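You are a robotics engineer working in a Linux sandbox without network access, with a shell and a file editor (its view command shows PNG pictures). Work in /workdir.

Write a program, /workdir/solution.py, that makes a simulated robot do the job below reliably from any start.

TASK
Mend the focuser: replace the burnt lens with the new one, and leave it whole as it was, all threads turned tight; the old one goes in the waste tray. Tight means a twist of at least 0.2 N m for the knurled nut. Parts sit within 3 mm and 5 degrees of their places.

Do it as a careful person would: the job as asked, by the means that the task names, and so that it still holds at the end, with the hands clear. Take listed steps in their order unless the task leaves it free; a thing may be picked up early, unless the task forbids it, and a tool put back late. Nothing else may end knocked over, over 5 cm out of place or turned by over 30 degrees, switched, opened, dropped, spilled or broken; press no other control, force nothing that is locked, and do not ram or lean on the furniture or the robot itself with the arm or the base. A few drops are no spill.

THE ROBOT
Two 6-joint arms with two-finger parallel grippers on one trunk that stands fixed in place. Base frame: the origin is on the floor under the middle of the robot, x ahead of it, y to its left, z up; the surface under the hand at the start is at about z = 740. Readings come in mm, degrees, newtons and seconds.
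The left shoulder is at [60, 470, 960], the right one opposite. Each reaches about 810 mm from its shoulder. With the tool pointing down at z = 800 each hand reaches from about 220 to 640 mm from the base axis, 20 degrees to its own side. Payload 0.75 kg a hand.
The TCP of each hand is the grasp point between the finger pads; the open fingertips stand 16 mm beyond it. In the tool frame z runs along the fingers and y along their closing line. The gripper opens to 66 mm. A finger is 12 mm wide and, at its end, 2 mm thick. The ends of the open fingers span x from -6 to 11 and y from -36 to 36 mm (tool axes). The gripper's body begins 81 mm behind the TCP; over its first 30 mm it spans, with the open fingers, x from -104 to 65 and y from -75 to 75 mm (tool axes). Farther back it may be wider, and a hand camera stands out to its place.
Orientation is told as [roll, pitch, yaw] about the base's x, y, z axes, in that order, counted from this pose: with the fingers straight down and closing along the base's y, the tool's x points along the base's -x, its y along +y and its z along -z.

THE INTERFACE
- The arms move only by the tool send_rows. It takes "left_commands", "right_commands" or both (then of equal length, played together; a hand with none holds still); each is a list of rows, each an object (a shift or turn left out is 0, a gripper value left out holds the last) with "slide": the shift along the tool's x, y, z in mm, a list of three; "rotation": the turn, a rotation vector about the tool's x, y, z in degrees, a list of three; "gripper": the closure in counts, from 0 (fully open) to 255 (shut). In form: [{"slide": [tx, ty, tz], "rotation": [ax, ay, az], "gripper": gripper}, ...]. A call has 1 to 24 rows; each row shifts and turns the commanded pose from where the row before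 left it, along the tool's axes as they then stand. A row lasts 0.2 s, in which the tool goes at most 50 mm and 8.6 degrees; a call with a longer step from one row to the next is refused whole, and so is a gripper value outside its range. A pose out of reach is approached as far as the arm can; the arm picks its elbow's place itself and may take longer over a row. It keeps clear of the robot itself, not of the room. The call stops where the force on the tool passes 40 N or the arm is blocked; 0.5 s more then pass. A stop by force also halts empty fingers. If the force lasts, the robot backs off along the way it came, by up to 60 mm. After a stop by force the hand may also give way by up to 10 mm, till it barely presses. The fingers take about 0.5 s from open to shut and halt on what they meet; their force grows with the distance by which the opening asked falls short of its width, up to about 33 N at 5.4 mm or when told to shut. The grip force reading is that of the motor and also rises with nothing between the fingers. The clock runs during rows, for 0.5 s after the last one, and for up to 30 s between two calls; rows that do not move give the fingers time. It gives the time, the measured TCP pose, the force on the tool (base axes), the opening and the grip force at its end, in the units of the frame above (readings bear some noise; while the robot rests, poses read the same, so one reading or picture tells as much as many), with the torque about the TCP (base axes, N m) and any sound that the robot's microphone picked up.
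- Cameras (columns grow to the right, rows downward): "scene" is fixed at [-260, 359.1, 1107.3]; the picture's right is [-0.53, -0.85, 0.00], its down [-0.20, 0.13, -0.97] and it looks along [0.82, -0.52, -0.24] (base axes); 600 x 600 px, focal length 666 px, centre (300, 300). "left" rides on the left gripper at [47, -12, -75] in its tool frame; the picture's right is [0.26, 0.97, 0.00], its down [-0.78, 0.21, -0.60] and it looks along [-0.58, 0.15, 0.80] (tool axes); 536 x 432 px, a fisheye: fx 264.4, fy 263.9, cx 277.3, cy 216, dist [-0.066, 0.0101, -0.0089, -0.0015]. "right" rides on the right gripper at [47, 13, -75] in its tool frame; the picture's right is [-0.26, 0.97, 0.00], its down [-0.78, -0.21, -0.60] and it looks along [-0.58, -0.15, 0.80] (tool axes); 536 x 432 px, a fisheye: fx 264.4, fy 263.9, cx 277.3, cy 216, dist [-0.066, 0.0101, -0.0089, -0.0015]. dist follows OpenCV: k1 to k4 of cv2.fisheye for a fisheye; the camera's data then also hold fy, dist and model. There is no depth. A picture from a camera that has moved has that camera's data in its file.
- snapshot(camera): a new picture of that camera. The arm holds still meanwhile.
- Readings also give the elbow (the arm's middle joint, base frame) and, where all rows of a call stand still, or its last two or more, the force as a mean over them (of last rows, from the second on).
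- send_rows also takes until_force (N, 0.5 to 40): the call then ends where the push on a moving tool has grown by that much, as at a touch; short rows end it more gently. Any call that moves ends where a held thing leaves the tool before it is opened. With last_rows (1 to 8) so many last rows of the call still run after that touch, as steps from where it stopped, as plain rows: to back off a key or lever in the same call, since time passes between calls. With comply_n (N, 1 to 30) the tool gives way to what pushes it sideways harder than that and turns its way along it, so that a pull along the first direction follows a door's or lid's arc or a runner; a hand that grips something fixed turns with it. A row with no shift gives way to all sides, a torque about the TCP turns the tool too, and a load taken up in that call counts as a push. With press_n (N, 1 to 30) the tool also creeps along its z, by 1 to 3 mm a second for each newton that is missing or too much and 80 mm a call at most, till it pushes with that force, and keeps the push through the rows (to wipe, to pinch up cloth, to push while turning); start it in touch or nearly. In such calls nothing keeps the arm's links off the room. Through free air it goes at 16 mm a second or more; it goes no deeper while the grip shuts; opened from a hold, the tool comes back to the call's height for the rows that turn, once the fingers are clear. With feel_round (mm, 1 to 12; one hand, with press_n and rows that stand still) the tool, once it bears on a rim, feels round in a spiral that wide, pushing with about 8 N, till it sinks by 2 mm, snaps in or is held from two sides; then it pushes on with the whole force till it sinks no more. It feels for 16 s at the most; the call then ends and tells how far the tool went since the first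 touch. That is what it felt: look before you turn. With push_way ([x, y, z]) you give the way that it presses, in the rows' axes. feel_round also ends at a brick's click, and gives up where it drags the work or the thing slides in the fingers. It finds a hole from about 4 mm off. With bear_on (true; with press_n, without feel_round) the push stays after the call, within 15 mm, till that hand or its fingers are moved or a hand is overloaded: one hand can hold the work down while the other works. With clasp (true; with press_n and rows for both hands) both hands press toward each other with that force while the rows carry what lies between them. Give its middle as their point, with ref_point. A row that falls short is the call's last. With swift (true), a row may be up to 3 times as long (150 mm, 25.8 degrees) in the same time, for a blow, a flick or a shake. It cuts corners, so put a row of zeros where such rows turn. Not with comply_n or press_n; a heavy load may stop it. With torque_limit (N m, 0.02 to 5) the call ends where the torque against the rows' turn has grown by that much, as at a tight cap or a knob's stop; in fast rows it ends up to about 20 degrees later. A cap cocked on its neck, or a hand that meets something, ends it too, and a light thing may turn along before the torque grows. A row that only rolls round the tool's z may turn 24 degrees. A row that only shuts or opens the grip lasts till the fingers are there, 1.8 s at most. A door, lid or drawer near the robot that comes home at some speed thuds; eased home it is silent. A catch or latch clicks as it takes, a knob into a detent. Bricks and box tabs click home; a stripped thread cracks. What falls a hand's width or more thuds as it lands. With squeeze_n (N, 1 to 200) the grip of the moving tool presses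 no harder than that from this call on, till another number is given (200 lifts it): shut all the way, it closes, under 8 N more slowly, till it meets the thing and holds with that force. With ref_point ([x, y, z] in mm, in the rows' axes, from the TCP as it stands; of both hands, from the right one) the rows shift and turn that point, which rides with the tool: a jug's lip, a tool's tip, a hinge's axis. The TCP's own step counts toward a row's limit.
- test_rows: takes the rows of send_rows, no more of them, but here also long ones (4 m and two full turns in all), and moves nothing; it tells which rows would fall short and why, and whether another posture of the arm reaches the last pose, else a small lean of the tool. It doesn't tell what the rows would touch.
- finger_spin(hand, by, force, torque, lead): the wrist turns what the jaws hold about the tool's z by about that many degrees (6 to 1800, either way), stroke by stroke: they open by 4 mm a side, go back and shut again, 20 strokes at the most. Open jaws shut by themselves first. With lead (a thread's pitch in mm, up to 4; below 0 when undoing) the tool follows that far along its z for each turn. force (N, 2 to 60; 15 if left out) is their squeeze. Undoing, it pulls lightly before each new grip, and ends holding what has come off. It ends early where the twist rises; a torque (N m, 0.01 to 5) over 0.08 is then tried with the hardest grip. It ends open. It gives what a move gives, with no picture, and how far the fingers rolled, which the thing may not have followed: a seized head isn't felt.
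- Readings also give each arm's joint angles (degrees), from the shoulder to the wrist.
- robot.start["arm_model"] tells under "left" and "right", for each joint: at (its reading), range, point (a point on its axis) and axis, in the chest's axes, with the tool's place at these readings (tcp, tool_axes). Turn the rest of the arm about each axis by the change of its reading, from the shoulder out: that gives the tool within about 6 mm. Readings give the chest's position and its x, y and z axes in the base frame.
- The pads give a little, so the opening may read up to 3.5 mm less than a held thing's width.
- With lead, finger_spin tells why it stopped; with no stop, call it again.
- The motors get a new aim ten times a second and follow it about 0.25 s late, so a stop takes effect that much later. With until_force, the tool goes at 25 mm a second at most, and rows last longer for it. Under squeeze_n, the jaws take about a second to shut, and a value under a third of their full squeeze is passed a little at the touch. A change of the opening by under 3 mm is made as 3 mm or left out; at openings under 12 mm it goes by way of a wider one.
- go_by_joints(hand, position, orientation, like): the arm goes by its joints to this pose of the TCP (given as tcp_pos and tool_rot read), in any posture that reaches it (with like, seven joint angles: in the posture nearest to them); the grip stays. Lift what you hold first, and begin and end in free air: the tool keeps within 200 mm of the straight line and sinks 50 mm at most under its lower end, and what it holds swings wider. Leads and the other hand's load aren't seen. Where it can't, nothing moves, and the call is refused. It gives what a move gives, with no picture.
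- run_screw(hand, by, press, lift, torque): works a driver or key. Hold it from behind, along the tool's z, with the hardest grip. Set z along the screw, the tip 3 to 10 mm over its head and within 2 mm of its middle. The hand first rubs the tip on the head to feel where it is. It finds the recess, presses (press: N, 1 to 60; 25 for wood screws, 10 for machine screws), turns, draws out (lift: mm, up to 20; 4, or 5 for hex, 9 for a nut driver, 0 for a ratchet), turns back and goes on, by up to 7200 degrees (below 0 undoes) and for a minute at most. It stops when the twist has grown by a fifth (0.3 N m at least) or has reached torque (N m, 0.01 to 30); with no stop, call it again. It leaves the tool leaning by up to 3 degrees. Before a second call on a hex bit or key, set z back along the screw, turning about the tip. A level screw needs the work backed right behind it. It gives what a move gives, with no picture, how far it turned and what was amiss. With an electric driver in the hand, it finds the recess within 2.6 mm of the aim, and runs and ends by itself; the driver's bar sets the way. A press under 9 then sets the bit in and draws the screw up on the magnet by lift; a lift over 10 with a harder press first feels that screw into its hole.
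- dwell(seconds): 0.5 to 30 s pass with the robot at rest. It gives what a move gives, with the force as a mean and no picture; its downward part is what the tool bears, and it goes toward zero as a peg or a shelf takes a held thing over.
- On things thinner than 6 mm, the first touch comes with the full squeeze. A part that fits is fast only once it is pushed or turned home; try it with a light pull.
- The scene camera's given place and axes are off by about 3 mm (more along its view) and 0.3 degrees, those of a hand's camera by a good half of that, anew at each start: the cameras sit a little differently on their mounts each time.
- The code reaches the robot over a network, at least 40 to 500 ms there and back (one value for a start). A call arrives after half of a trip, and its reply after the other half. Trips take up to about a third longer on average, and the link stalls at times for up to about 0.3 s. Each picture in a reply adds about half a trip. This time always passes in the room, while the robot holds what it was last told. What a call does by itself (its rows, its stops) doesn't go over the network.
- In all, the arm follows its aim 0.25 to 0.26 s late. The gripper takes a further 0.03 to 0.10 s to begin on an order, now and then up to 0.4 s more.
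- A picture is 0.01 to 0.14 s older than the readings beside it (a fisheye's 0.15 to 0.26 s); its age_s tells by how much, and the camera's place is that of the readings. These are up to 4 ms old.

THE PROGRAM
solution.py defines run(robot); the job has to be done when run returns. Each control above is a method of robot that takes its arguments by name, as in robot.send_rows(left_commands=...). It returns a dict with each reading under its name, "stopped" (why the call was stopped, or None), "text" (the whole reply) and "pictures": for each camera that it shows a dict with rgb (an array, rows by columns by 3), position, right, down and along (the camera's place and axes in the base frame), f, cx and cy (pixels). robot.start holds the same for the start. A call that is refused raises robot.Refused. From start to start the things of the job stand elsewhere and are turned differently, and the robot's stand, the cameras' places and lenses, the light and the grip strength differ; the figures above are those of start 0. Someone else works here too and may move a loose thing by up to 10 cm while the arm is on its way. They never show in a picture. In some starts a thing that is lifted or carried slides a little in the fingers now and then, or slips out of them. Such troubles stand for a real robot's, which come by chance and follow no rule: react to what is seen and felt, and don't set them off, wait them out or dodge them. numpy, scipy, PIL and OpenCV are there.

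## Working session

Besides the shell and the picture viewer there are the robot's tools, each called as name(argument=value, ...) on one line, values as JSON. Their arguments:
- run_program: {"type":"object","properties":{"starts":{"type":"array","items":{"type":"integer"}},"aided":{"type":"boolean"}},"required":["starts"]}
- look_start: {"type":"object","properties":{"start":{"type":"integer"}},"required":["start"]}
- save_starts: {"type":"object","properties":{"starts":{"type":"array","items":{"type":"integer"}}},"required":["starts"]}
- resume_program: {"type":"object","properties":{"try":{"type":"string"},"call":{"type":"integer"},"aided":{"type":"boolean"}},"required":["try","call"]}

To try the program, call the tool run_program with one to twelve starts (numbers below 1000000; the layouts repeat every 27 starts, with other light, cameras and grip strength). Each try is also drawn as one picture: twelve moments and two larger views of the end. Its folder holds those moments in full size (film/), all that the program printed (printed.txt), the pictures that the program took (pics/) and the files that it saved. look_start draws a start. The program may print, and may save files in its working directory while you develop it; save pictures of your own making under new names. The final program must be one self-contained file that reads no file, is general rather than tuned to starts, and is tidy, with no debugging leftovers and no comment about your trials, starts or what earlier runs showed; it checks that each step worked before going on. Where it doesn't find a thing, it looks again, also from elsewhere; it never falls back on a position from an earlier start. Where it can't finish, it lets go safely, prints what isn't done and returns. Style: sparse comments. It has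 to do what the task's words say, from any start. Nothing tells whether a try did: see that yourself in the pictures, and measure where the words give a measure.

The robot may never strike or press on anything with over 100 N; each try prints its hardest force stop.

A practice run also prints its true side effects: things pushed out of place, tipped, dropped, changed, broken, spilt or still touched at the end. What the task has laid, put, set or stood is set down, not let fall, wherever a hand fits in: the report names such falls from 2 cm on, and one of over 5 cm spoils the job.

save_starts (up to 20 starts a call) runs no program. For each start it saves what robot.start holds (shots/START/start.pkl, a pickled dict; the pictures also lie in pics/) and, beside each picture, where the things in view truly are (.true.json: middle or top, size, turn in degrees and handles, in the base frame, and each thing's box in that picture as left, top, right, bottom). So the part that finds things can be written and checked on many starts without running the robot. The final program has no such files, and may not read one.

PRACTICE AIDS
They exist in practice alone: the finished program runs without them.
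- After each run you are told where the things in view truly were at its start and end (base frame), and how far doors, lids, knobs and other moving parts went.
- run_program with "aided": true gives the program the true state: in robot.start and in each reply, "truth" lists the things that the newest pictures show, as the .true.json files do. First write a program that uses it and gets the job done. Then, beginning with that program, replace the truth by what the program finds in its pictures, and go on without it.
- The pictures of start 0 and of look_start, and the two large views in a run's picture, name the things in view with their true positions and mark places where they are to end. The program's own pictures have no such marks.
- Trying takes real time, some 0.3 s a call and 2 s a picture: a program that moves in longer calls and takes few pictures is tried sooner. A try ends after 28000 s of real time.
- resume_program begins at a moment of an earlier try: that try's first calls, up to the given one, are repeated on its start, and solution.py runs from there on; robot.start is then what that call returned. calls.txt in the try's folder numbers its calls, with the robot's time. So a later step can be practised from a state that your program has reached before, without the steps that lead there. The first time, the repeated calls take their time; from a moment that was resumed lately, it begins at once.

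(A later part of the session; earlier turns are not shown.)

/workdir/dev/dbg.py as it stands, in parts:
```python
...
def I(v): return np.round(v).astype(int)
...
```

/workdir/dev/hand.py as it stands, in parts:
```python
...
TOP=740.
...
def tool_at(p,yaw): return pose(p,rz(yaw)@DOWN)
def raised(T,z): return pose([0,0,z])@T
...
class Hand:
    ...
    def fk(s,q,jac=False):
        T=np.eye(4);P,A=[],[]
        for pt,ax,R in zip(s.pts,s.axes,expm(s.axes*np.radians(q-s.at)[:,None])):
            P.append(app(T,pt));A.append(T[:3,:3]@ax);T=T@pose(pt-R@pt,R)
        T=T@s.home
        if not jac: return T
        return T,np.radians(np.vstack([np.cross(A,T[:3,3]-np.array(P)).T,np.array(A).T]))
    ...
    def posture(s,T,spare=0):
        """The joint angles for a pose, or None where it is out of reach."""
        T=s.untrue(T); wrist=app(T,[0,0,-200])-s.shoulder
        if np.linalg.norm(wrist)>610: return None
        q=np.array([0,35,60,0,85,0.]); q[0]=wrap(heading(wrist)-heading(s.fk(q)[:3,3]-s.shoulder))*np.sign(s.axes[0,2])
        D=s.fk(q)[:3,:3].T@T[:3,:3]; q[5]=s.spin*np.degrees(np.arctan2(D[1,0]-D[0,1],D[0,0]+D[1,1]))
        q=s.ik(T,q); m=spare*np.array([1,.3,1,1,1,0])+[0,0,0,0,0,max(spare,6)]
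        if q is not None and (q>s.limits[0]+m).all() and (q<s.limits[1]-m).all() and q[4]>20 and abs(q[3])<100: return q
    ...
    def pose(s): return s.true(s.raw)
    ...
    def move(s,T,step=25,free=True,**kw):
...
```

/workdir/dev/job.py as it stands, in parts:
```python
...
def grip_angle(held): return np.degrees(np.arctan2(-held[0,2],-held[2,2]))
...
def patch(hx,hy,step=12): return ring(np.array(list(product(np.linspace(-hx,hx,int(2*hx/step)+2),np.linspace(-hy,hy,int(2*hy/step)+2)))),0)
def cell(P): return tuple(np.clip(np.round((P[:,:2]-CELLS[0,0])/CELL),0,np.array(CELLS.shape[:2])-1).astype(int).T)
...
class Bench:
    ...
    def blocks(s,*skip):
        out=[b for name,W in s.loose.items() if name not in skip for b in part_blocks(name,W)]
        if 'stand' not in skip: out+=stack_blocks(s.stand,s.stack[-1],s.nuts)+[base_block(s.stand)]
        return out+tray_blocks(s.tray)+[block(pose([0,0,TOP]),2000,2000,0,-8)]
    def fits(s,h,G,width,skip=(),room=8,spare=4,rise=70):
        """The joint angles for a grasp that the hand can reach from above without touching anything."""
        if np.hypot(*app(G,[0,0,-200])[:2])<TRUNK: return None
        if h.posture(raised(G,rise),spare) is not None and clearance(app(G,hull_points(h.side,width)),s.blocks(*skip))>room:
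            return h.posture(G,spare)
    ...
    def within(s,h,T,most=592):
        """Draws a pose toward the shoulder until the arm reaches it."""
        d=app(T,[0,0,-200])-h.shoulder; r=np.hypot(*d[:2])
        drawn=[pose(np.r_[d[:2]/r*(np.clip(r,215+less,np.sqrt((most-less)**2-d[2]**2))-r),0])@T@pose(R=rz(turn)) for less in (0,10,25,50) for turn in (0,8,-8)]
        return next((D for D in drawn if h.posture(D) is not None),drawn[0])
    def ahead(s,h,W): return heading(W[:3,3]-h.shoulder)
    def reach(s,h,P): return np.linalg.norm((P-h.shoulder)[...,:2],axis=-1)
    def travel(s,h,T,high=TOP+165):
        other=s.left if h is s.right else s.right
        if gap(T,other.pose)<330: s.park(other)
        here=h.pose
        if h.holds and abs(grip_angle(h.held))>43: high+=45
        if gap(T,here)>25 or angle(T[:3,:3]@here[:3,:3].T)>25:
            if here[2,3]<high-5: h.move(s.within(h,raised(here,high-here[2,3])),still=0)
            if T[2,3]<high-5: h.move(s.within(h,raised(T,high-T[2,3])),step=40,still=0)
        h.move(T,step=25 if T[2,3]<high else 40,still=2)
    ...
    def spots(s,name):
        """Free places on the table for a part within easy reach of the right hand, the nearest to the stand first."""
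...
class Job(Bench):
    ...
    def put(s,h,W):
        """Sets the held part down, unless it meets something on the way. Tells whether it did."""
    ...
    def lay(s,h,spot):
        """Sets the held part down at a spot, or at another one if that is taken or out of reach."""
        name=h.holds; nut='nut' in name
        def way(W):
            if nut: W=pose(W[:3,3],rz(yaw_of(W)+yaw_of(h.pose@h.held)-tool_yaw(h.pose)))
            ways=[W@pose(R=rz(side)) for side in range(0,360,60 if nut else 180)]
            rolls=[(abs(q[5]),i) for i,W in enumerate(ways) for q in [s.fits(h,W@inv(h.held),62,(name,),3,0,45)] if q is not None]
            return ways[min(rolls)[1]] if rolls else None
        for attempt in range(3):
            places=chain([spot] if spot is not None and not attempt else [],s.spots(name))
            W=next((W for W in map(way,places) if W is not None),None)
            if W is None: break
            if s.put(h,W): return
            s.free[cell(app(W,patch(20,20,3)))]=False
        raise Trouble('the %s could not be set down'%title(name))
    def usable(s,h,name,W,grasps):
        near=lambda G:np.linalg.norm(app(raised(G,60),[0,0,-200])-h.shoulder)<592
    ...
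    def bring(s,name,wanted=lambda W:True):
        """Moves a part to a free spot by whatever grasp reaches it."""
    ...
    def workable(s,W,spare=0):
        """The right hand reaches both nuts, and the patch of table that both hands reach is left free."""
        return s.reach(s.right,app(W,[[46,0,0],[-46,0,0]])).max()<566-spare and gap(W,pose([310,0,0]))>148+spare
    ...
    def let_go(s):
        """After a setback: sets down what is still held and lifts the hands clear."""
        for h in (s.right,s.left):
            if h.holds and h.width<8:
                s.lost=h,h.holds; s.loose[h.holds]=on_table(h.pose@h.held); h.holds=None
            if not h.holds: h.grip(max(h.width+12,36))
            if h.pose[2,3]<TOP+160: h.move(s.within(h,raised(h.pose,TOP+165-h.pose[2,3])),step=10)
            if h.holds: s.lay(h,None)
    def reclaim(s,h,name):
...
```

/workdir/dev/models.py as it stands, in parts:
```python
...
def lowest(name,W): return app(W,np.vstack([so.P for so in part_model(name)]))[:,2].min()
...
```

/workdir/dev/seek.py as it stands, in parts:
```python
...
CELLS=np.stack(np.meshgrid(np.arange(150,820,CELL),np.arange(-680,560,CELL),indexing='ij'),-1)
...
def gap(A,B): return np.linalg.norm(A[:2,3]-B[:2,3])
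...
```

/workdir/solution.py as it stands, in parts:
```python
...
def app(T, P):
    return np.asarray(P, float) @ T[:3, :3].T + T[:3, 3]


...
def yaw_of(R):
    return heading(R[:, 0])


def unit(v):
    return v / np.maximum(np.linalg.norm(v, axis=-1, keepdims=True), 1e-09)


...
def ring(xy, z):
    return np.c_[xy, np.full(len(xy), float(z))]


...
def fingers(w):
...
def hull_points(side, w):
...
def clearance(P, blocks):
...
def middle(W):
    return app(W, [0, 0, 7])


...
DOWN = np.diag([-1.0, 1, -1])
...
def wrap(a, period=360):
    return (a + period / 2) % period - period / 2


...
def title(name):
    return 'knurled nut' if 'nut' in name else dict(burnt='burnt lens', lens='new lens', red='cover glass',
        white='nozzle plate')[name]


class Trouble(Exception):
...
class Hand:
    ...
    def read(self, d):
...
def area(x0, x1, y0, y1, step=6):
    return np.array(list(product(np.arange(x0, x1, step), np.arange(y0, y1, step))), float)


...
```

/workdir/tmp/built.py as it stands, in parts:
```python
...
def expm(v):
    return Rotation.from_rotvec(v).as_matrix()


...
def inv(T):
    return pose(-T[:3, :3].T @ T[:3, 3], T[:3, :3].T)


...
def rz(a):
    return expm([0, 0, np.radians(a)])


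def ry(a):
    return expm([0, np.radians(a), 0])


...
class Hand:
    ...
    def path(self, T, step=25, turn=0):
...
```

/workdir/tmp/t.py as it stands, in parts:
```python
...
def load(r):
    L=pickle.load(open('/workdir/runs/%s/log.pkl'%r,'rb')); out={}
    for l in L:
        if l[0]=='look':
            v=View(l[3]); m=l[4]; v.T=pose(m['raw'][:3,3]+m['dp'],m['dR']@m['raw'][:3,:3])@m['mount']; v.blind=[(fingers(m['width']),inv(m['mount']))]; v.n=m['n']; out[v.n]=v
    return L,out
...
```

View /workdir/tmp/a.png

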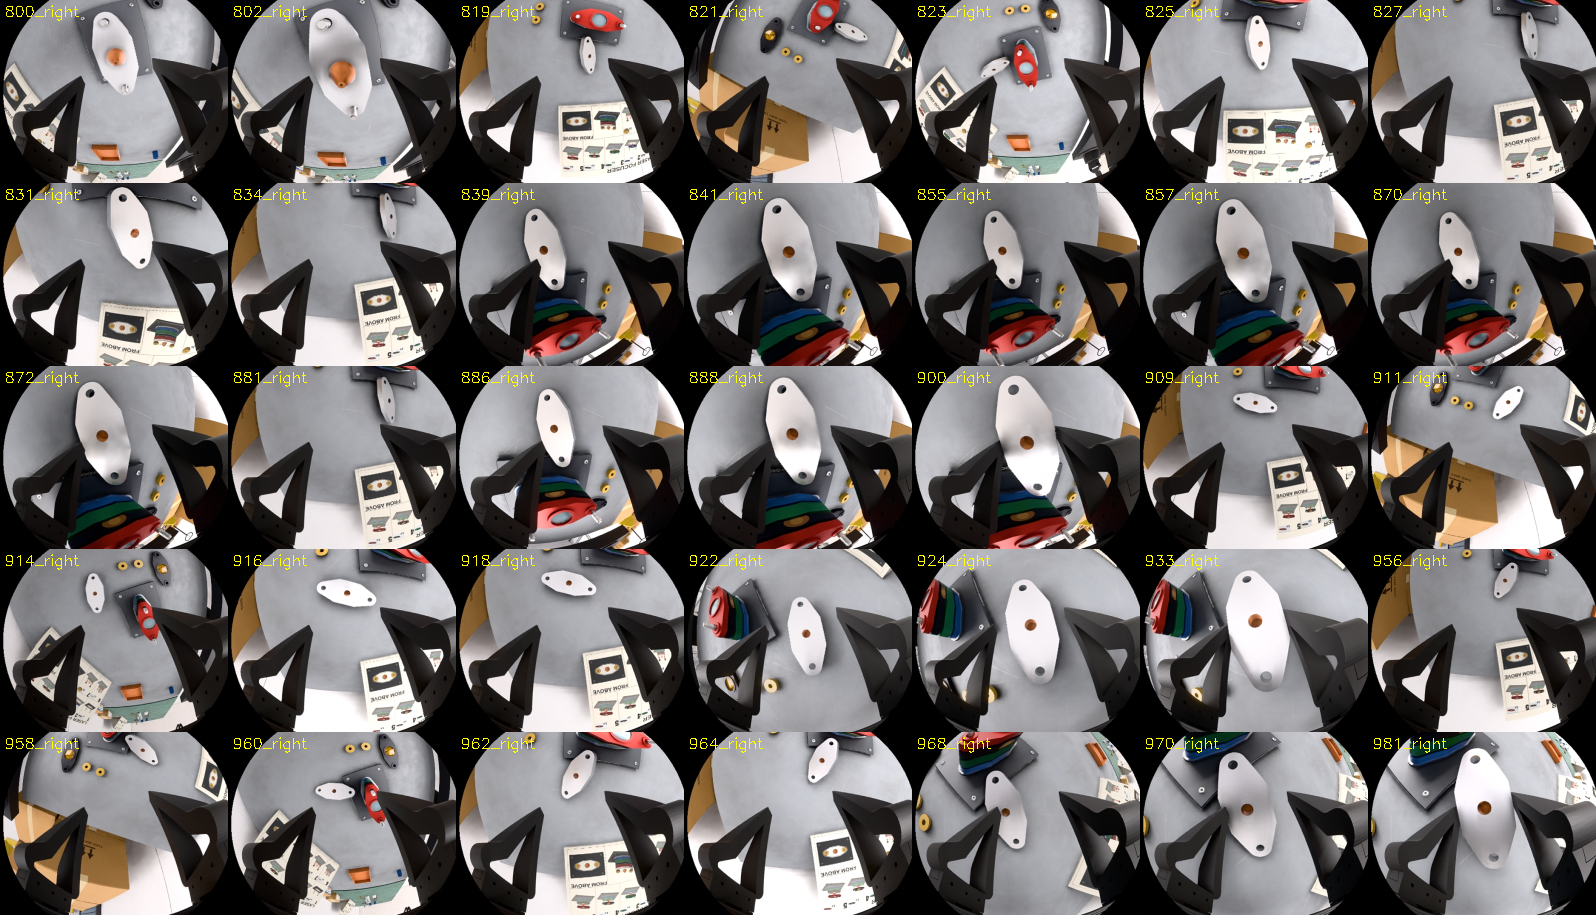

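View /workdir/tmp/b.png

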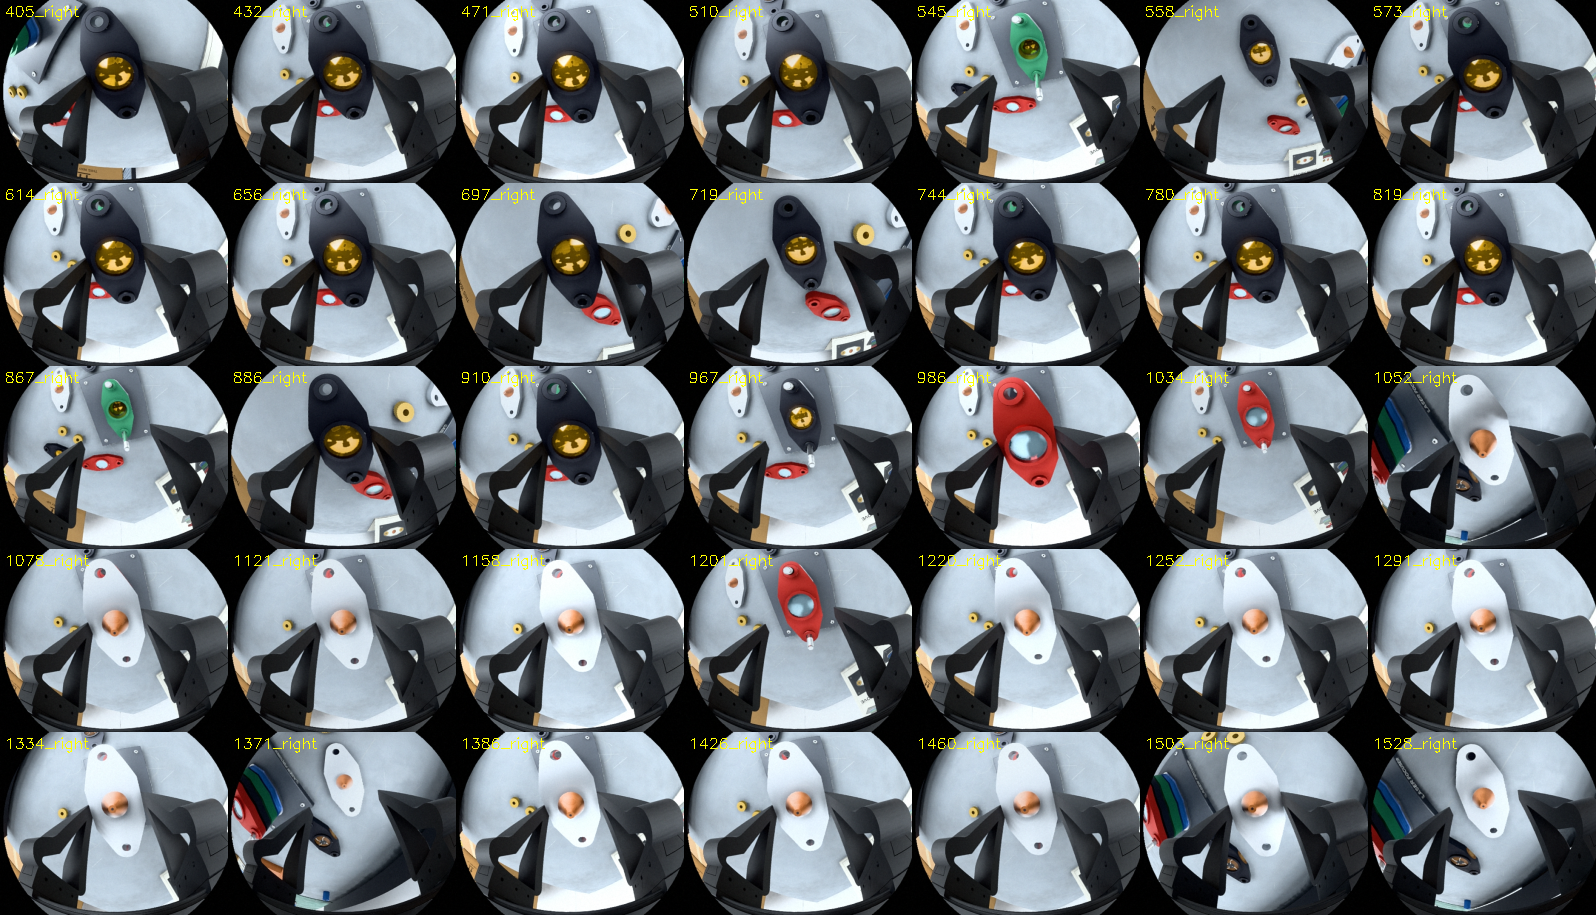

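```bash
cd /workdir; ls runs/058_start126853/pics/*.png | sed 's/.*\///;s/_right.png//' | sort -n | sed -n 58,125p | tr '\n' ' '; echo; cat runs/058_start126853/pics/432_right.json; echo; sed -n 1,40p dev/seek.py; cat tmp/t5.py; grep -l "'white'" runs/0[45]*_start*/solution.py | head -3; tail -12 $(grep -l "'white'" runs/04[0-9]_start*/solution.py | xargs wc -l | sort -n | awk '$1<60{print $2}' | tail -1)
```

```text
390 396 398 405 409 411 421 432 443 455 463 471 482 488 499 510 518 528 543 545 550 552 554 558 560 567 571 573 584 592 602 614 622 633 644 656 664 673 683 697 710 712 717 719 726 730 732 744 750 762 770 780 790 799 810 819 828 840 854 867 869 874 876 886 890 892 899 910 
{"position": [460.1, -180.0, 956.2], "right": [0.8106, 0.5845, 0.0341], "down": [0.4572, -0.6682, 0.5869], "along": [0.3658, -0.4601, -0.809], "f": 264.4, "cx": 277.3, "cy": 216.0, "fy": 263.9, "dist": [-0.066, 0.0101, -0.0089, -0.0015], "model": "fisheye", "age_s": 0.166}
from hand import *
from itertools import product
OPPONENT=np.array([[.33,1.,.5],[.33,-1,.5],[.33,0,-1]])
CELL=5.
CELLS=np.stack(np.meshgrid(np.arange(150,820,CELL),np.arange(-680,560,CELL),indexing='ij'),-1)

def locate(v,solids,W,sig,span=0,others=(),top=1,hidden=(),name=''):
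    """Fits a thing in a view, beginning at the pose W. Gives its pose and the share of its edges found."""
    C=inv(v.T); T0=C@W; others=[(S,C@P) for S,P in others]; blind=v.blind+[(S,C@P) for S,P in hidden]
    starts=shift_search(v,solids,T0,others,blind,span,top) if span else [T0]
    if span: starts=[pose(T[:3,3],T0[:3,:3]) if sig[3]<.03 else T for T in starts]
    T,score,e=max((fit(v,solids,T,others,blind,(T0,sig),(10,6,4,3,2.5) if span>15 else (6,4,3,2.5)) for T in starts),key=lambda r:r[1])
    log_fit(v,name,v.T@T,score,e); W1=v.T@T; note('    see',name,round(score,2),W1[:3,3],round(yaw_of(W1),1),'tilt',np.degrees(W1[:2,2]),'moved',W1[:3,3]-W[:3,3])  #dbg
    return v.T@T,score

class Sight:
    """A view in opponent colours, balanced on the table, with what hides the table left out."""
    def __init__(s,v,hidden=()):
        s.v=v; s.C=inv(v.T)
        uv=np.stack(np.meshgrid(np.arange(1.5,v.w,4),np.arange(1.5,v.h,4)),-1)
        d=v.rays(uv.reshape(-1,2)); size=uv.shape[:2]
        hit=cast(v.blind+[(S,s.C@P) for S,P in hidden],d)[2]>=0
        clear=cv2.erode((v.inside(uv,0)&~hit.reshape(size)).astype(np.uint8),np.ones((3,3)))
        d=d@v.T[:3,:3].T; P=v.T[:3,3]+d*((TOP-v.T[2,3])/np.minimum(d[:,2],-.01))[:,None]
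        colours=v.sample(uv).reshape(-1,3)
        table=(clear.ravel()>0)&(P[:,0]>230)&(P[:,0]<650)&(np.abs(P[:,1])<450)&(np.ptp(colours,axis=1)<.25*colours.max(1))
        s.gain=TABLE/np.median(colours[table],axis=0) if table.sum()>100 else np.ones(3)
        img=(cv2.GaussianBlur(v.img,(0,0),1.2)*s.gain)@OPPONENT
        s.img=np.dstack([img,cv2.resize(clear,(v.w,v.h),interpolation=cv2.INTER_NEAREST)]).astype(np.float32)
    def at(s,P):
        uv=s.v.project(app(s.C,P)); I=s.v.sample(uv,s.img); I[...,3]*=s.v.inside(uv)
        return I
    def bare(s,P):
        """Which of the points are in sight, and which of those look like the table."""
        I=s.at(P); off=I[...,:3]-TABLE@OPPONENT; seen=I[...,3]>.9
        return seen,seen&(np.hypot(off[...,1],off[...,2])<11)&(off[...,0]>-62)&(off[...,0]<36)
    def pattern(s,solids,W,n=26):
        """Points on a thing and on the table round it, with the colours they should have."""
        P=app(W,np.vstack([so.P for so in solids])); eye=s.v.T[:3,3]; mid=(P.min(0)+P.max(0))/2
        ahead=unit(mid-eye); a=unit(np.cross(ahead,W[:3,0]+.01)); b=np.cross(ahead,a)
import sys,time;sys.path[:0]=['/workdir/dev']
from job import *
class R: start=pickle.load(open('/workdir/shots/0/start.pkl','rb'))
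def play(s,aims,still=1,**kw):
    s.q=np.array(aims[-1])-s.lag*0; s.raw=s.fk(s.q); s.command=s.raw; return dict(stopped=None)
Hand.play=play; Hand.ease=lambda s,lag,dq,soft=0:lag*0; Hand.learn=lambda s,w:None
j=Job(R()); h=j.right; rng=np.random.default_rng(int(sys.argv[1])); j.tray=pose([510,280,740]); j.stack=['blue','green']; j.nuts={}
from collections import Counter; C=Counter(); t0=time.time()
while time.time()-t0<100:
    h.dR=expm(rng.normal(0,.03,3)); j.stand=pose([rng.uniform(330,540),rng.uniform(-290,-60),740],rz(rng.uniform(0,360)))
    if not j.workable(j.stand): continue
    j.loose={}; h.holds=None
    try: g=j.plate_grasp('lens'); h.q=h.posture(j.within(h,j.stand@pose([0,0,120])@g)); h.raw=h.fk(h.q)
    except Exception as e: C['plate '+str(e)[:30]]+=1; continue
    name=rng.choice(['lens','nut 1']); W=pose([rng.uniform(230,700),rng.uniform(-540,100),740],rz(rng.uniform(0,360)))
    if gap(W,j.stand)<130: continue
    j.loose[name]=W; W=j.lie_of(h,name)
    kind=rng.integers(3); grasps=([Grasp(g,66,47.5)],by_flats(),any_grasp(name,W))[kind] if name=='lens' else (by_knurl(),by_knurl(),any_grasp(name,W))[kind]
    k=j.choose(h,W,grasps,(name,),room=2,spare=0)
    if k is None: C['none']+=1; continue
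    step='travel'
    try:
        j.travel(h,raised(W@k.T,65)); W=pose([*rng.normal(0,2,2),0])@W@pose(R=rz(rng.normal(0,1)))
        step='down'; h.move(raised(W@k.T,22)); h.move(W@k.T); h.holds,h.held=name,inv(h.pose)@W
        step='up'; h.move(raised(h.pose,30))
        step='back'; j.travel(h,j.stand@pose([0,0,138])@g)
        C['ok']+=1
    except Trouble as e:
        C[step]+=1; print(step,name,kind,I(W[:3,3]),round(j.reach(h,W[:3,3])),I(h.q),h.posture(W@k.T),round(tilt(k.T@pose(R=DOWN))))
print(C)
runs/046_start110/solution.py
runs/051_start10/solution.py
runs/051_start12/solution.py
```

```bash
cd /workdir; python3 - <<'E'
import cv2,numpy as np,glob,os
fs=sorted(glob.glob('runs/058_start126853/pics/*.png'),key=lambda f:int(os.path.basename(f).split('_')[0]))
n=[int(os.path.basename(f).split('_')[0]) for f in fs]
pick=[f for f,k in zip(fs,n) if k in(432,573,910,1078,1220,1386)]
ims=[]
for f in pick:
    im=cv2.imread(f)[0:340,130:400]; im=(255*(im/255.)**.7).astype(np.uint8); im=cv2.resize(im,None,fx=2,fy=2,interpolation=cv2.INTER_CUBIC); cv2.putText(im,os.path.basename(f)[:-4],(4,20),0,.7,(0,255,255),2); ims.append(im)
cv2.imwrite('tmp/a.png',np.vstack([np.hstack(ims[:3]),np.hstack(ims[3:])]))
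E
```

```text
(no output)
```

View /workdir/tmp/a.png

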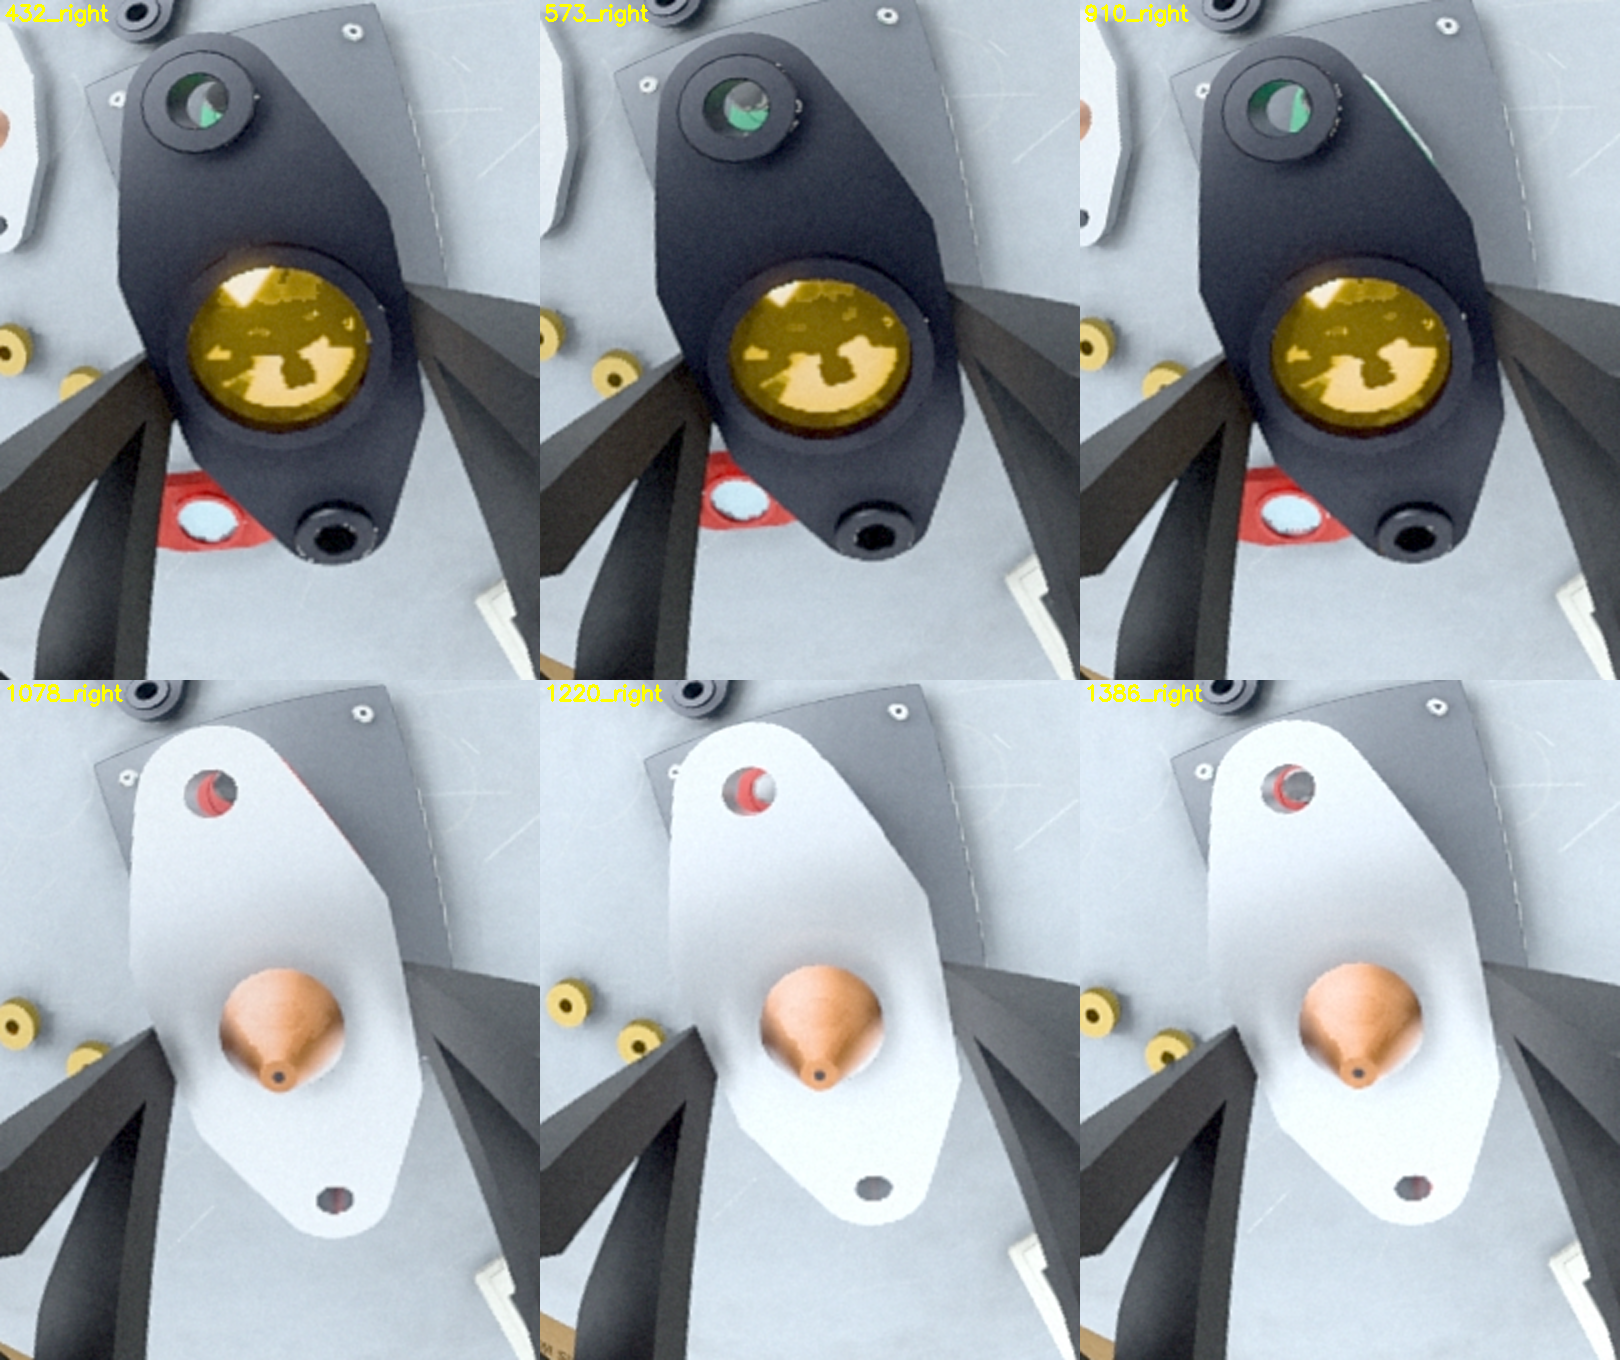

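```bash
cd /workdir; cat > tmp/t6.py <<'E'
import sys,time;sys.path[:0]=['/workdir/dev']
import job
from job import *
class R: start=pickle.load(open('/workdir/shots/0/start.pkl','rb'))
def play(s,aims,still=1,**kw):
    s.q=np.array(aims[-1]); s.raw=s.fk(s.q); s.command=s.raw; return dict(stopped=None)
Hand.play=play; Hand.ease=lambda s,lag,dq,soft=0:lag*0; Hand.learn=lambda s,w:None
Hand.grip=lambda s,w,**k:0; Hand.relax=lambda s:None
import hand; hand.note=job.note=lambda *a,**k:None
j=Job(R()); h=j.right; rng=np.random.default_rng(int(sys.argv[1])); j.tray=pose([510,280,740]); j.stack=['blue','green']; j.nuts={}
j.free[(CELLS[...,0]>235)&(CELLS[...,0]<680)&(CELLS[...,1]>-520)&(CELLS[...,1]<300)]=True
j.spot=lambda name,wanted=lambda W:True:next(filter(wanted,j.spots(name)),None)
j.hunt=lambda h,name:None; j.in_hand=lambda h,v:None; h.look=lambda:None
def lower(T,*a,**k): h.move(raised(T,10)); return True
h.lower=lower
def pick(h,name,grasps):
    W=j.loose[name]; g=grasps[0]; j.travel(h,raised(W@g.T,65)); h.move(W@g.T); h.holds,h.held=name,inv(h.pose)@j.loose.pop(name)@pose(R=ry(rng.normal(0,5))); h.move(raised(h.pose,30)); return True
j.pick=pick
from collections import Counter; C=Counter(); t0=time.time(); import traceback
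while time.time()-t0<float(sys.argv[2]):
    h.dR=expm(rng.normal(0,.03,3)); j.stand=pose([rng.uniform(330,540),rng.uniform(-290,-60),740],rz(rng.uniform(0,360)))
    if not j.workable(j.stand): continue
    j.loose={}; h.holds=None
    h.q=h.posture(j.within(h,tool_at(j.stand[:3,3]+[0,0,200],j.ahead(h,j.stand)))); h.raw=h.fk(h.q)
    name=rng.choice(['white','red']); W=pose([rng.uniform(280,600),rng.uniform(-460,0),740],rz(rng.uniform(0,360))@ry(180+(rng.choice([-18,18]) if name=='white' else 0))); W=raised(W,TOP-lowest(name,W))
    if not 130<gap(W,j.stand)<230: continue
    j.loose[name]=W
    try: j.bring(name); C[name,'ok']+=1
    except Trouble as e:
        C[name,str(e)[:25]]+=1
        if 'reach' in str(e):
            tb=traceback.extract_tb(e.__traceback__); print(name,h.holds,round(grip_angle(h.held)) if h.holds else '',[(f.name,f.lineno) for f in tb][1:],I(h.q),I(h.pose[:3,3]),flush=True)
        if len(sys.argv)>3:
            try: j.let_go(); C['let go',h.holds and 'set']+=1
            except Trouble as e: C['let go failed',str(e)]+=1
print(C)
E
(python3 tmp/t6.py 1 150 > tmp/f1.txt 2>&1 &) ; python3 tmp/t6.py 2 150 > tmp/f2.txt 2>&1; sleep 15; cat tmp/f1.txt tmp/f2.txt; grep -n "def travel" -A10 dev/job.py | cut -c1-60
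```

```text
red red 136 [('bring', 420), ('turn_over', 434), ('travel', 100), ('move', 121)] [-10   9 111  46  68  70] [ 441 -404  950]
red red 139 [('bring', 420), ('turn_over', 434), ('travel', 100), ('move', 121)] [ 34  28  80 -34  92 -56] [ 471 -330  950]
red red 138 [('bring', 420), ('turn_over', 434), ('travel', 100), ('move', 121)] [ 58  20  95 -40  83 -60] [ 373 -208  950]
white white -132 [('bring', 420), ('turn_over', 434), ('travel', 100), ('move', 121)] [ 30  17  93 -24  80 112] [ 445 -340  950]
red red 135 [('bring', 420), ('turn_over', 434), ('travel', 100), ('move', 121)] [36 32 75 43 58 97] [448 -46 950]
red red 138 [('bring', 420), ('turn_over', 434), ('travel', 100), ('move', 121)] [25 39 62 43 85 81] [ 473 -129  950]
red red 140 [('bring', 420), ('turn_over', 434), ('travel', 100), ('move', 121)] [  67   18   96  -40   42 -113] [342 -26 950]
red red 141 [('bring', 420), ('turn_over', 434), ('travel', 100), ('move', 121)] [ -1  22  91  20 104  28] [ 391 -411  950]
white white -136 [('bring', 420), ('turn_over', 434), ('travel', 100), ('move', 121)] [16 22 84  4 49 -9] [ 575 -314  950]
white white -145 [('bring', 420), ('turn_over', 434), ('travel', 100), ('move', 121)] [ 10  -1 114  -7  55 -12] [ 431 -423  950]
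red red 140 [('bring', 420), ('turn_over', 434), ('travel', 100), ('move', 121)] [ 14  38  64  10 119  15] [ 436 -348  950]
red red 142 [('bring', 420), ('turn_over', 434), ('travel', 100), ('move', 121)] [ 34  33  72  24 109  33] [ 345 -188  950]
red red -140 [('bring', 420), ('turn_over', 434), ('travel', 100), ('move', 121)] [ 42  14 102  40  34 -58] [393 -77 950]
Counter({(np.str_('white'), 'ok'): 38, (np.str_('red'), 'ok'): 33, (np.str_('red'), 'a place is out of reach'): 10, (np.str_('white'), 'a place is out of reach'): 3, (np.str_('white'), 'the nozzle plate cannot b'): 1})
white white -138 [('bring', 420), ('turn_over', 434), ('travel', 100), ('move', 121)] [ 18  17  92 -23  77 109] [ 477 -416  950]
red red 145 [('bring', 420), ('turn_over', 434), ('travel', 100), ('move', 121)] [-5 17 97 35 85 57] [ 435 -386  950]
white white 144 [('bring', 420), ('turn_over', 434), ('travel', 100), ('move', 121)] [  45   29   80  -46   48 -112] [ 541 -143  950]
white white -137 [('bring', 420), ('turn_over', 434), ('travel', 100), ('move', 121)] [  1  21  86  16  60 -56] [ 558 -413  950]
white white 132 [('bring', 420), ('turn_over', 434), ('travel', 100), ('move', 121)] [48 24 81 -4 99 -7] [ 329 -191  950]
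white white -137 [('bring', 420), ('turn_over', 434), ('travel', 100), ('move', 121)] [ 62  23  83 -24  64  66] [357 -63 950]
red red -140 [('bring', 420), ('turn_over', 434), ('travel', 100), ('move', 121)] [ 38  31  78  47  55 -80] [425 -28 950]
white white 151 [('bring', 420), ('turn_over', 434), ('travel', 100), ('move', 121)] [ 36  23  92  45  30 113] [486 -79 950]
red red 139 [('bring', 420), ('turn_over', 434), ('travel', 100), ('move', 121)] [ 39  12 106  47  43 105] [363 -93 950]
red red 141 [('bring', 420), ('turn_over', 434), ('travel', 100), ('move', 121)] [ 31  32  75 -17 112 -25] [ 406 -324  950]
white white -145 [('bring', 420), ('turn_over', 434), ('travel', 100), ('move', 121)] [38 54 27 -3 78 12] [574 -77 950]
white white -134 [('bring', 420), ('turn_over', 434), ('travel', 100), ('move', 121)] [38 31 69 -2 58  2] [ 515 -116  950]
white white -140 [('bring', 420), ('turn_over', 434), ('travel', 100), ('move', 121)] [ 32  29  73   7  54 -25] [ 532 -149  950]
white white -134 [('bring', 420), ('turn_over', 434), ('travel', 100), ('move', 121)] [ 51  11 102  24  53 -63] [295 -84 950]
red red 129 [('bring', 420), ('turn_over', 434), ('travel', 100), ('move', 121)] [  65   22   91  -47   51 -101] [379 -46 950]
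red red 130 [('bring', 420), ('turn_over', 434), ('travel', 100), ('move', 121)] [  2   1 122  49  65  72] [ 379 -325  950]
Counter({(np.str_('red'), 'ok'): 35, (np.str_('white'), 'ok'): 35, (np.str_('white'), 'a place is out of reach'): 10, (np.str_('red'), 'a place is out of reach'): 6, (np.str_('white'), 'the nozzle plate cannot b'): 1, (np.str_('red'), 'the cover glass cannot be'): 1})
93:    def travel(s,h,T,high=TOP+165):
94-        other=s.left if h is s.right else s.right
95-        if gap(T,other.pose)<330: s.park(other)
96-        here=h.pose
97-        if h.holds and abs(grip_angle(h.held))>43: high+=
98-        if gap(T,here)>25 or angle(T[:3,:3]@here[:3,:3].T
99-            if here[2,3]<high-5: h.move(s.within(h,raised
100-            if T[2,3]<high-5: h.move(s.within(h,raised(T
101-        h.move(T,step=25 if T[2,3]<high else 40,still=2)
102-    def park(s,h):
103-        T=tool_at([310,np.sign(h.shoulder[1])*400,TOP+30
```

```bash
cd /workdir; python3 - <<'E'
p='dev/job.py'; s=open(p).read()
def rep(a,b):
    global s
    assert s.count(a)==1,(a,s.count(a)); s=s.replace(a,b)
rep("""    def ahead(s,h,W):""","""    def aloft(s,h,T,high):
        \"\"\"A pose over T at that height, with the tool righted as far as the arm needs.\"\"\"
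        lean=unit(np.cross(T[:3,2],[0,0,-1]))*np.arccos(np.clip(-T[2,2],-1,1))
        ways=(s.within(h,pose([T[0,3],T[1,3],high],expm(lean*share)@T[:3,:3])) for share in (0,.25,.5,.75,1))
        return next((W for W in ways if h.posture(W) is not None),raised(T,high-T[2,3]))
    def ahead(s,h,W):""")
rep("h.move(s.within(h,raised(here,high-here[2,3])),still=0)","h.move(s.aloft(h,here,high),still=0)")
rep("h.move(s.within(h,raised(T,high-T[2,3])),step=40,still=0)","h.move(s.aloft(h,T,high),step=40,still=0)")
rep("""        raise Trouble('the %s could not be set down'%title(name))
    def usable""","""        s.unload(h)
        raise Trouble('the %s could not be set down where it should'%title(name))
    def unload(s,h):
        \"\"\"Sets the held part down on the nearest bare place, whichever way up it lies in the fingers.\"\"\"
        name=h.holds; blocks=s.blocks(name)[:-1]; P=ring(area(255,660,-480,480,20),TOP)
        for p,turn in product(P[np.argsort(np.linalg.norm(P-h.pose[:3,3],axis=1))],(0,180,90,-90)):
            lean=np.clip(wrap(grip_angle(h.held),180),-42,42); W=pose(R=rz(s.ahead(h,pose(p))+turn)@DOWN@ry(-lean))@h.held
            W=pose(p-np.r_[middle(W)[:2],lowest(name,W)])@W; G=W@inv(h.held)
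            B=app(pose(p,rz(yaw_of(W))),patch(64,44)); hull=app(G,hull_points(h.side,62))
            bare=s.free[cell(np.vstack([B,hull[hull[:,2]<TOP+130]]))].mean()>.98 and clearance(B,blocks)>6
            if bare and s.fits(h,G,62,(name,),3,0,45) is not None and s.put(h,W): s.lost=h,name; return
        raise Trouble('the %s could not be set down'%title(name))
    def usable""")
rep("""            if h.pose[2,3]<TOP+160: h.move(s.within(h,raised(h.pose,TOP+165-h.pose[2,3])),step=10)
            if h.holds: s.lay(h,None)""","""            if h.pose[2,3]<TOP+160: h.move(s.aloft(h,h.pose,TOP+165),step=10)
            if h.holds and (h is s.left or abs(grip_angle(h.held))>43): s.unload(h)
            elif h.holds: s.lay(h,None)""")
open(p,'w').write(s)
E
sed -i 's/^h.lower=lower/h.lower=lower\ndef grip(w,**k):\n    if w: h.holds=None\nh.grip=grip/; s/^    try: j.bring(name); C\[name,.ok.\]+=1/    try:\n        if len(sys.argv)>3 and rng.random()<.5: j.pick(h,name,[j.choose(h,W,[g for g in any_grasp(name,W) if g.width>40],(name,),room=2,spare=0) or 1\/0]); raise Trouble("staged")\n        j.bring(name); C[name,"ok"]+=1\n    except ZeroDivisionError: pass/' tmp/t6.py
(python3 tmp/t6.py 1 100 x > tmp/f1.txt 2>&1 &) ; python3 tmp/t6.py 2 100 > tmp/f2.txt 2>&1; sleep 8; cat tmp/f1.txt tmp/f2.txt; cat runs/051_start10/solution.py
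```

```text
white white -129 [('bring', 436), ('turn_over', 450), ('travel', 105), ('move', 121)] [ 48  37  59 -20  68  47] [494 -76 950]
Counter({('let go', None): 49, (np.str_('white'), 'staged'): 27, (np.str_('red'), 'staged'): 26, (np.str_('white'), 'ok'): 25, (np.str_('red'), 'ok'): 18, ('let go failed', 'a place is out of reach'): 6, (np.str_('red'), 'the cover glass cannot be'): 1, (np.str_('white'), 'a place is out of reach'): 1})
white white 144 [('bring', 436), ('turn_over', 450), ('travel', 105), ('move', 121)] [  45   29   80  -46   48 -112] [ 541 -143  950]
white white 151 [('bring', 436), ('turn_over', 450), ('travel', 105), ('move', 121)] [ 36  23  92  45  30 113] [486 -79 950]
Counter({(np.str_('white'), 'ok'): 26, (np.str_('red'), 'ok'): 23, (np.str_('white'), 'a place is out of reach'): 2, (np.str_('white'), 'the nozzle plate cannot b'): 1, (np.str_('red'), 'the cover glass cannot be'): 1})
import sys;sys.path[:0]=['/workdir/dev','/workdir/tmp']
from exp import *
D=lambda name,cases,limit=520:(lambda r:drops(r,name,cases,limit))
plan={23:D('lens',[(0,75,135),(0,0,135),(60,10,135,40),(0,45,135)]),
 4:D('lens',[(0,30,150),(0,55,150,30),(90,0,150,80),(70,)]),
 20:D('lens',[(20,-40,150,90),(95,20,150),(0,-20,150,20)]),
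 22:D('nut 1',[(0,25,150),(0,61,150),(8,3,150),(60,5,150)]),
 7:D('nut 1',[(60,2,150),(0,40,150),(25,8,150),(46,0,135)]),
 10:D('nut 1',[(42,),(70,20),(86,0,150),(0,-26,150)]),
 12:D('nut 1',[(46,2,140),(0,-62,150),(-6,-3,150),(20,22,150)]),
 26:D('white',[(0,70,150),(0,0,125),(0,20,150),(70,)],620),
 6:D('white',[(70,),(10,-30,150,40),(0,-50,150)],620),
 14:D('red',[(0,0,125),(0,30,150),(70,),(4,4,130,10)],640),
 13:D('red',[(70,),(0,10,150,60),(0,-70,150)],640)}
def run(robot): dispatch(robot,plan)
```

```bash
cd /workdir; sed -i "s/except Trouble as e: C\['let go failed',str(e)\]+=1/except Trouble as e: C['let go failed',str(e)]+=1; print('LG',round(grip_angle(h.held)),[(f.name,f.lineno) for f in traceback.extract_tb(e.__traceback__)][1:],I(h.q),I(h.pose[:3,3]),I(h.limits[0]),I(h.limits[1]),flush=True)/" tmp/t6.py; (python3 tmp/t6.py 1 70 x > tmp/f1.txt 2>&1 &) ; python3 tmp/t6.py 3 70 x > tmp/f2.txt 2>&1; sleep 6; cat tmp/f1.txt tmp/f2.txt; sed -n 84,106p dev/job.py
```

```text
LG 137 [('let_go', 768), ('unload', 419), ('put', 387), ('travel', 105), ('move', 121)] [ 30  53  31 -26 103 -81] [ 580 -272  950] [-171 -100   20 -171 -101 -171] [171  68 168 171 122 171]
LG 139 [('let_go', 768), ('unload', 419), ('put', 387), ('travel', 105), ('move', 121)] [-4 37 65 34 98 59] [ 526 -388  950] [-171 -100   20 -171 -101 -171] [171  68 168 171 122 171]
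LG 133 [('let_go', 768), ('unload', 419), ('put', 387), ('travel', 105), ('move', 121)] [ 28  42  57 -30 110 -52] [ 500 -342  950] [-171 -100   20 -171 -101 -171] [171  68 168 171 122 171]
LG 141 [('let_go', 768), ('unload', 419), ('put', 387), ('travel', 105), ('move', 121)] [ 69  19  96 -47  69 -77] [ 344 -114  950] [-171 -100   20 -171 -101 -171] [171  68 168 171 122 171]
LG 141 [('let_go', 768), ('unload', 419), ('put', 387), ('travel', 105), ('move', 121)] [37 42 49 22 92 78] [440 -89 950] [-171 -100   20 -171 -101 -171] [171  68 168 171 122 171]
LG 144 [('let_go', 768), ('unload', 419), ('put', 387), ('travel', 105), ('move', 121)] [14 48 38 25 97 80] [ 574 -259  950] [-171 -100   20 -171 -101 -171] [171  68 168 171 122 171]
white white -129 [('bring', 436), ('turn_over', 450), ('travel', 105), ('move', 121)] [ 48  37  59 -20  68  47] [494 -76 950]
Counter({('let go', None): 36, (np.str_('white'), 'staged'): 20, (np.str_('red'), 'staged'): 20, (np.str_('white'), 'ok'): 18, (np.str_('red'), 'ok'): 14, ('let go failed', 'a place is out of reach'): 6, (np.str_('red'), 'the cover glass cannot be'): 1, (np.str_('white'), 'a place is out of reach'): 1})
red red 139 [('bring', 436), ('turn_over', 450), ('travel', 105), ('move', 121)] [ 61   9 110 -49  41 -97] [ 368 -118  950]
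LG 134 [('let_go', 768), ('unload', 419), ('put', 387), ('travel', 105), ('move', 121)] [ 39  18  99 -49  55 -88] [ 507 -272  950] [-171 -100   20 -171 -101 -171] [171  68 168 171 122 171]
LG 139 [('let_go', 768), ('unload', 419), ('put', 387), ('travel', 105), ('move', 121)] [-10  33  72  36  93  61] [ 526 -431  950] [-171 -100   20 -171 -101 -171] [171  68 168 171 122 171]
white white -144 [('bring', 436), ('turn_over', 450), ('travel', 105), ('move', 121)] [ 37  51  32  14  84 -45] [524 -66 950]
Counter({('let go', None): 21, (np.str_('white'), 'ok'): 19, (np.str_('red'), 'staged'): 15, (np.str_('red'), 'ok'): 14, (np.str_('white'), 'staged'): 5, ('let go failed', 'a place is out of reach'): 2, (np.str_('red'), 'a place is out of reach'): 1, (np.str_('white'), 'a place is out of reach'): 1, (np.str_('red'), 'the cover glass cannot be'): 1})
        found=[(tilt(g.T@pose(R=DOWN))*8+abs(q[5])+(g.width<40)*200,i) for i,g in enumerate(grasps) for q in [s.fits(h,W@g.T,g.opening,skip,**kw)] if q is not None]
        return grasps[min(found)[1]] if found else None
    def within(s,h,T,most=592):
        """Draws a pose toward the shoulder until the arm reaches it."""
        d=app(T,[0,0,-200])-h.shoulder; r=np.hypot(*d[:2])
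        drawn=[pose(np.r_[d[:2]/r*(np.clip(r,215+less,np.sqrt((most-less)**2-d[2]**2))-r),0])@T@pose(R=rz(turn)) for less in (0,10,25,50) for turn in (0,8,-8)]
        return next((D for D in drawn if h.posture(D) is not None),drawn[0])
    def aloft(s,h,T,high):
        """A pose over T at that height, with the tool righted as far as the arm needs."""
        lean=unit(np.cross(T[:3,2],[0,0,-1]))*np.arccos(np.clip(-T[2,2],-1,1))
        ways=(s.within(h,pose([T[0,3],T[1,3],high],expm(lean*share)@T[:3,:3])) for share in (0,.25,.5,.75,1))
        return next((W for W in ways if h.posture(W) is not None),raised(T,high-T[2,3]))
    def ahead(s,h,W): return heading(W[:3,3]-h.shoulder)
    def reach(s,h,P): return np.linalg.norm((P-h.shoulder)[...,:2],axis=-1)
    def travel(s,h,T,high=TOP+165):
        other=s.left if h is s.right else s.right
        if gap(T,other.pose)<330: s.park(other)
        here=h.pose
        if h.holds and abs(grip_angle(h.held))>43: high+=45
        if gap(T,here)>25 or angle(T[:3,:3]@here[:3,:3].T)>25:
            if here[2,3]<high-5: h.move(s.aloft(h,here,high),still=0)
            if T[2,3]<high-5: h.move(s.aloft(h,T,high),step=40,still=0)
        h.move(T,step=25 if T[2,3]<high else 40,still=2)
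```

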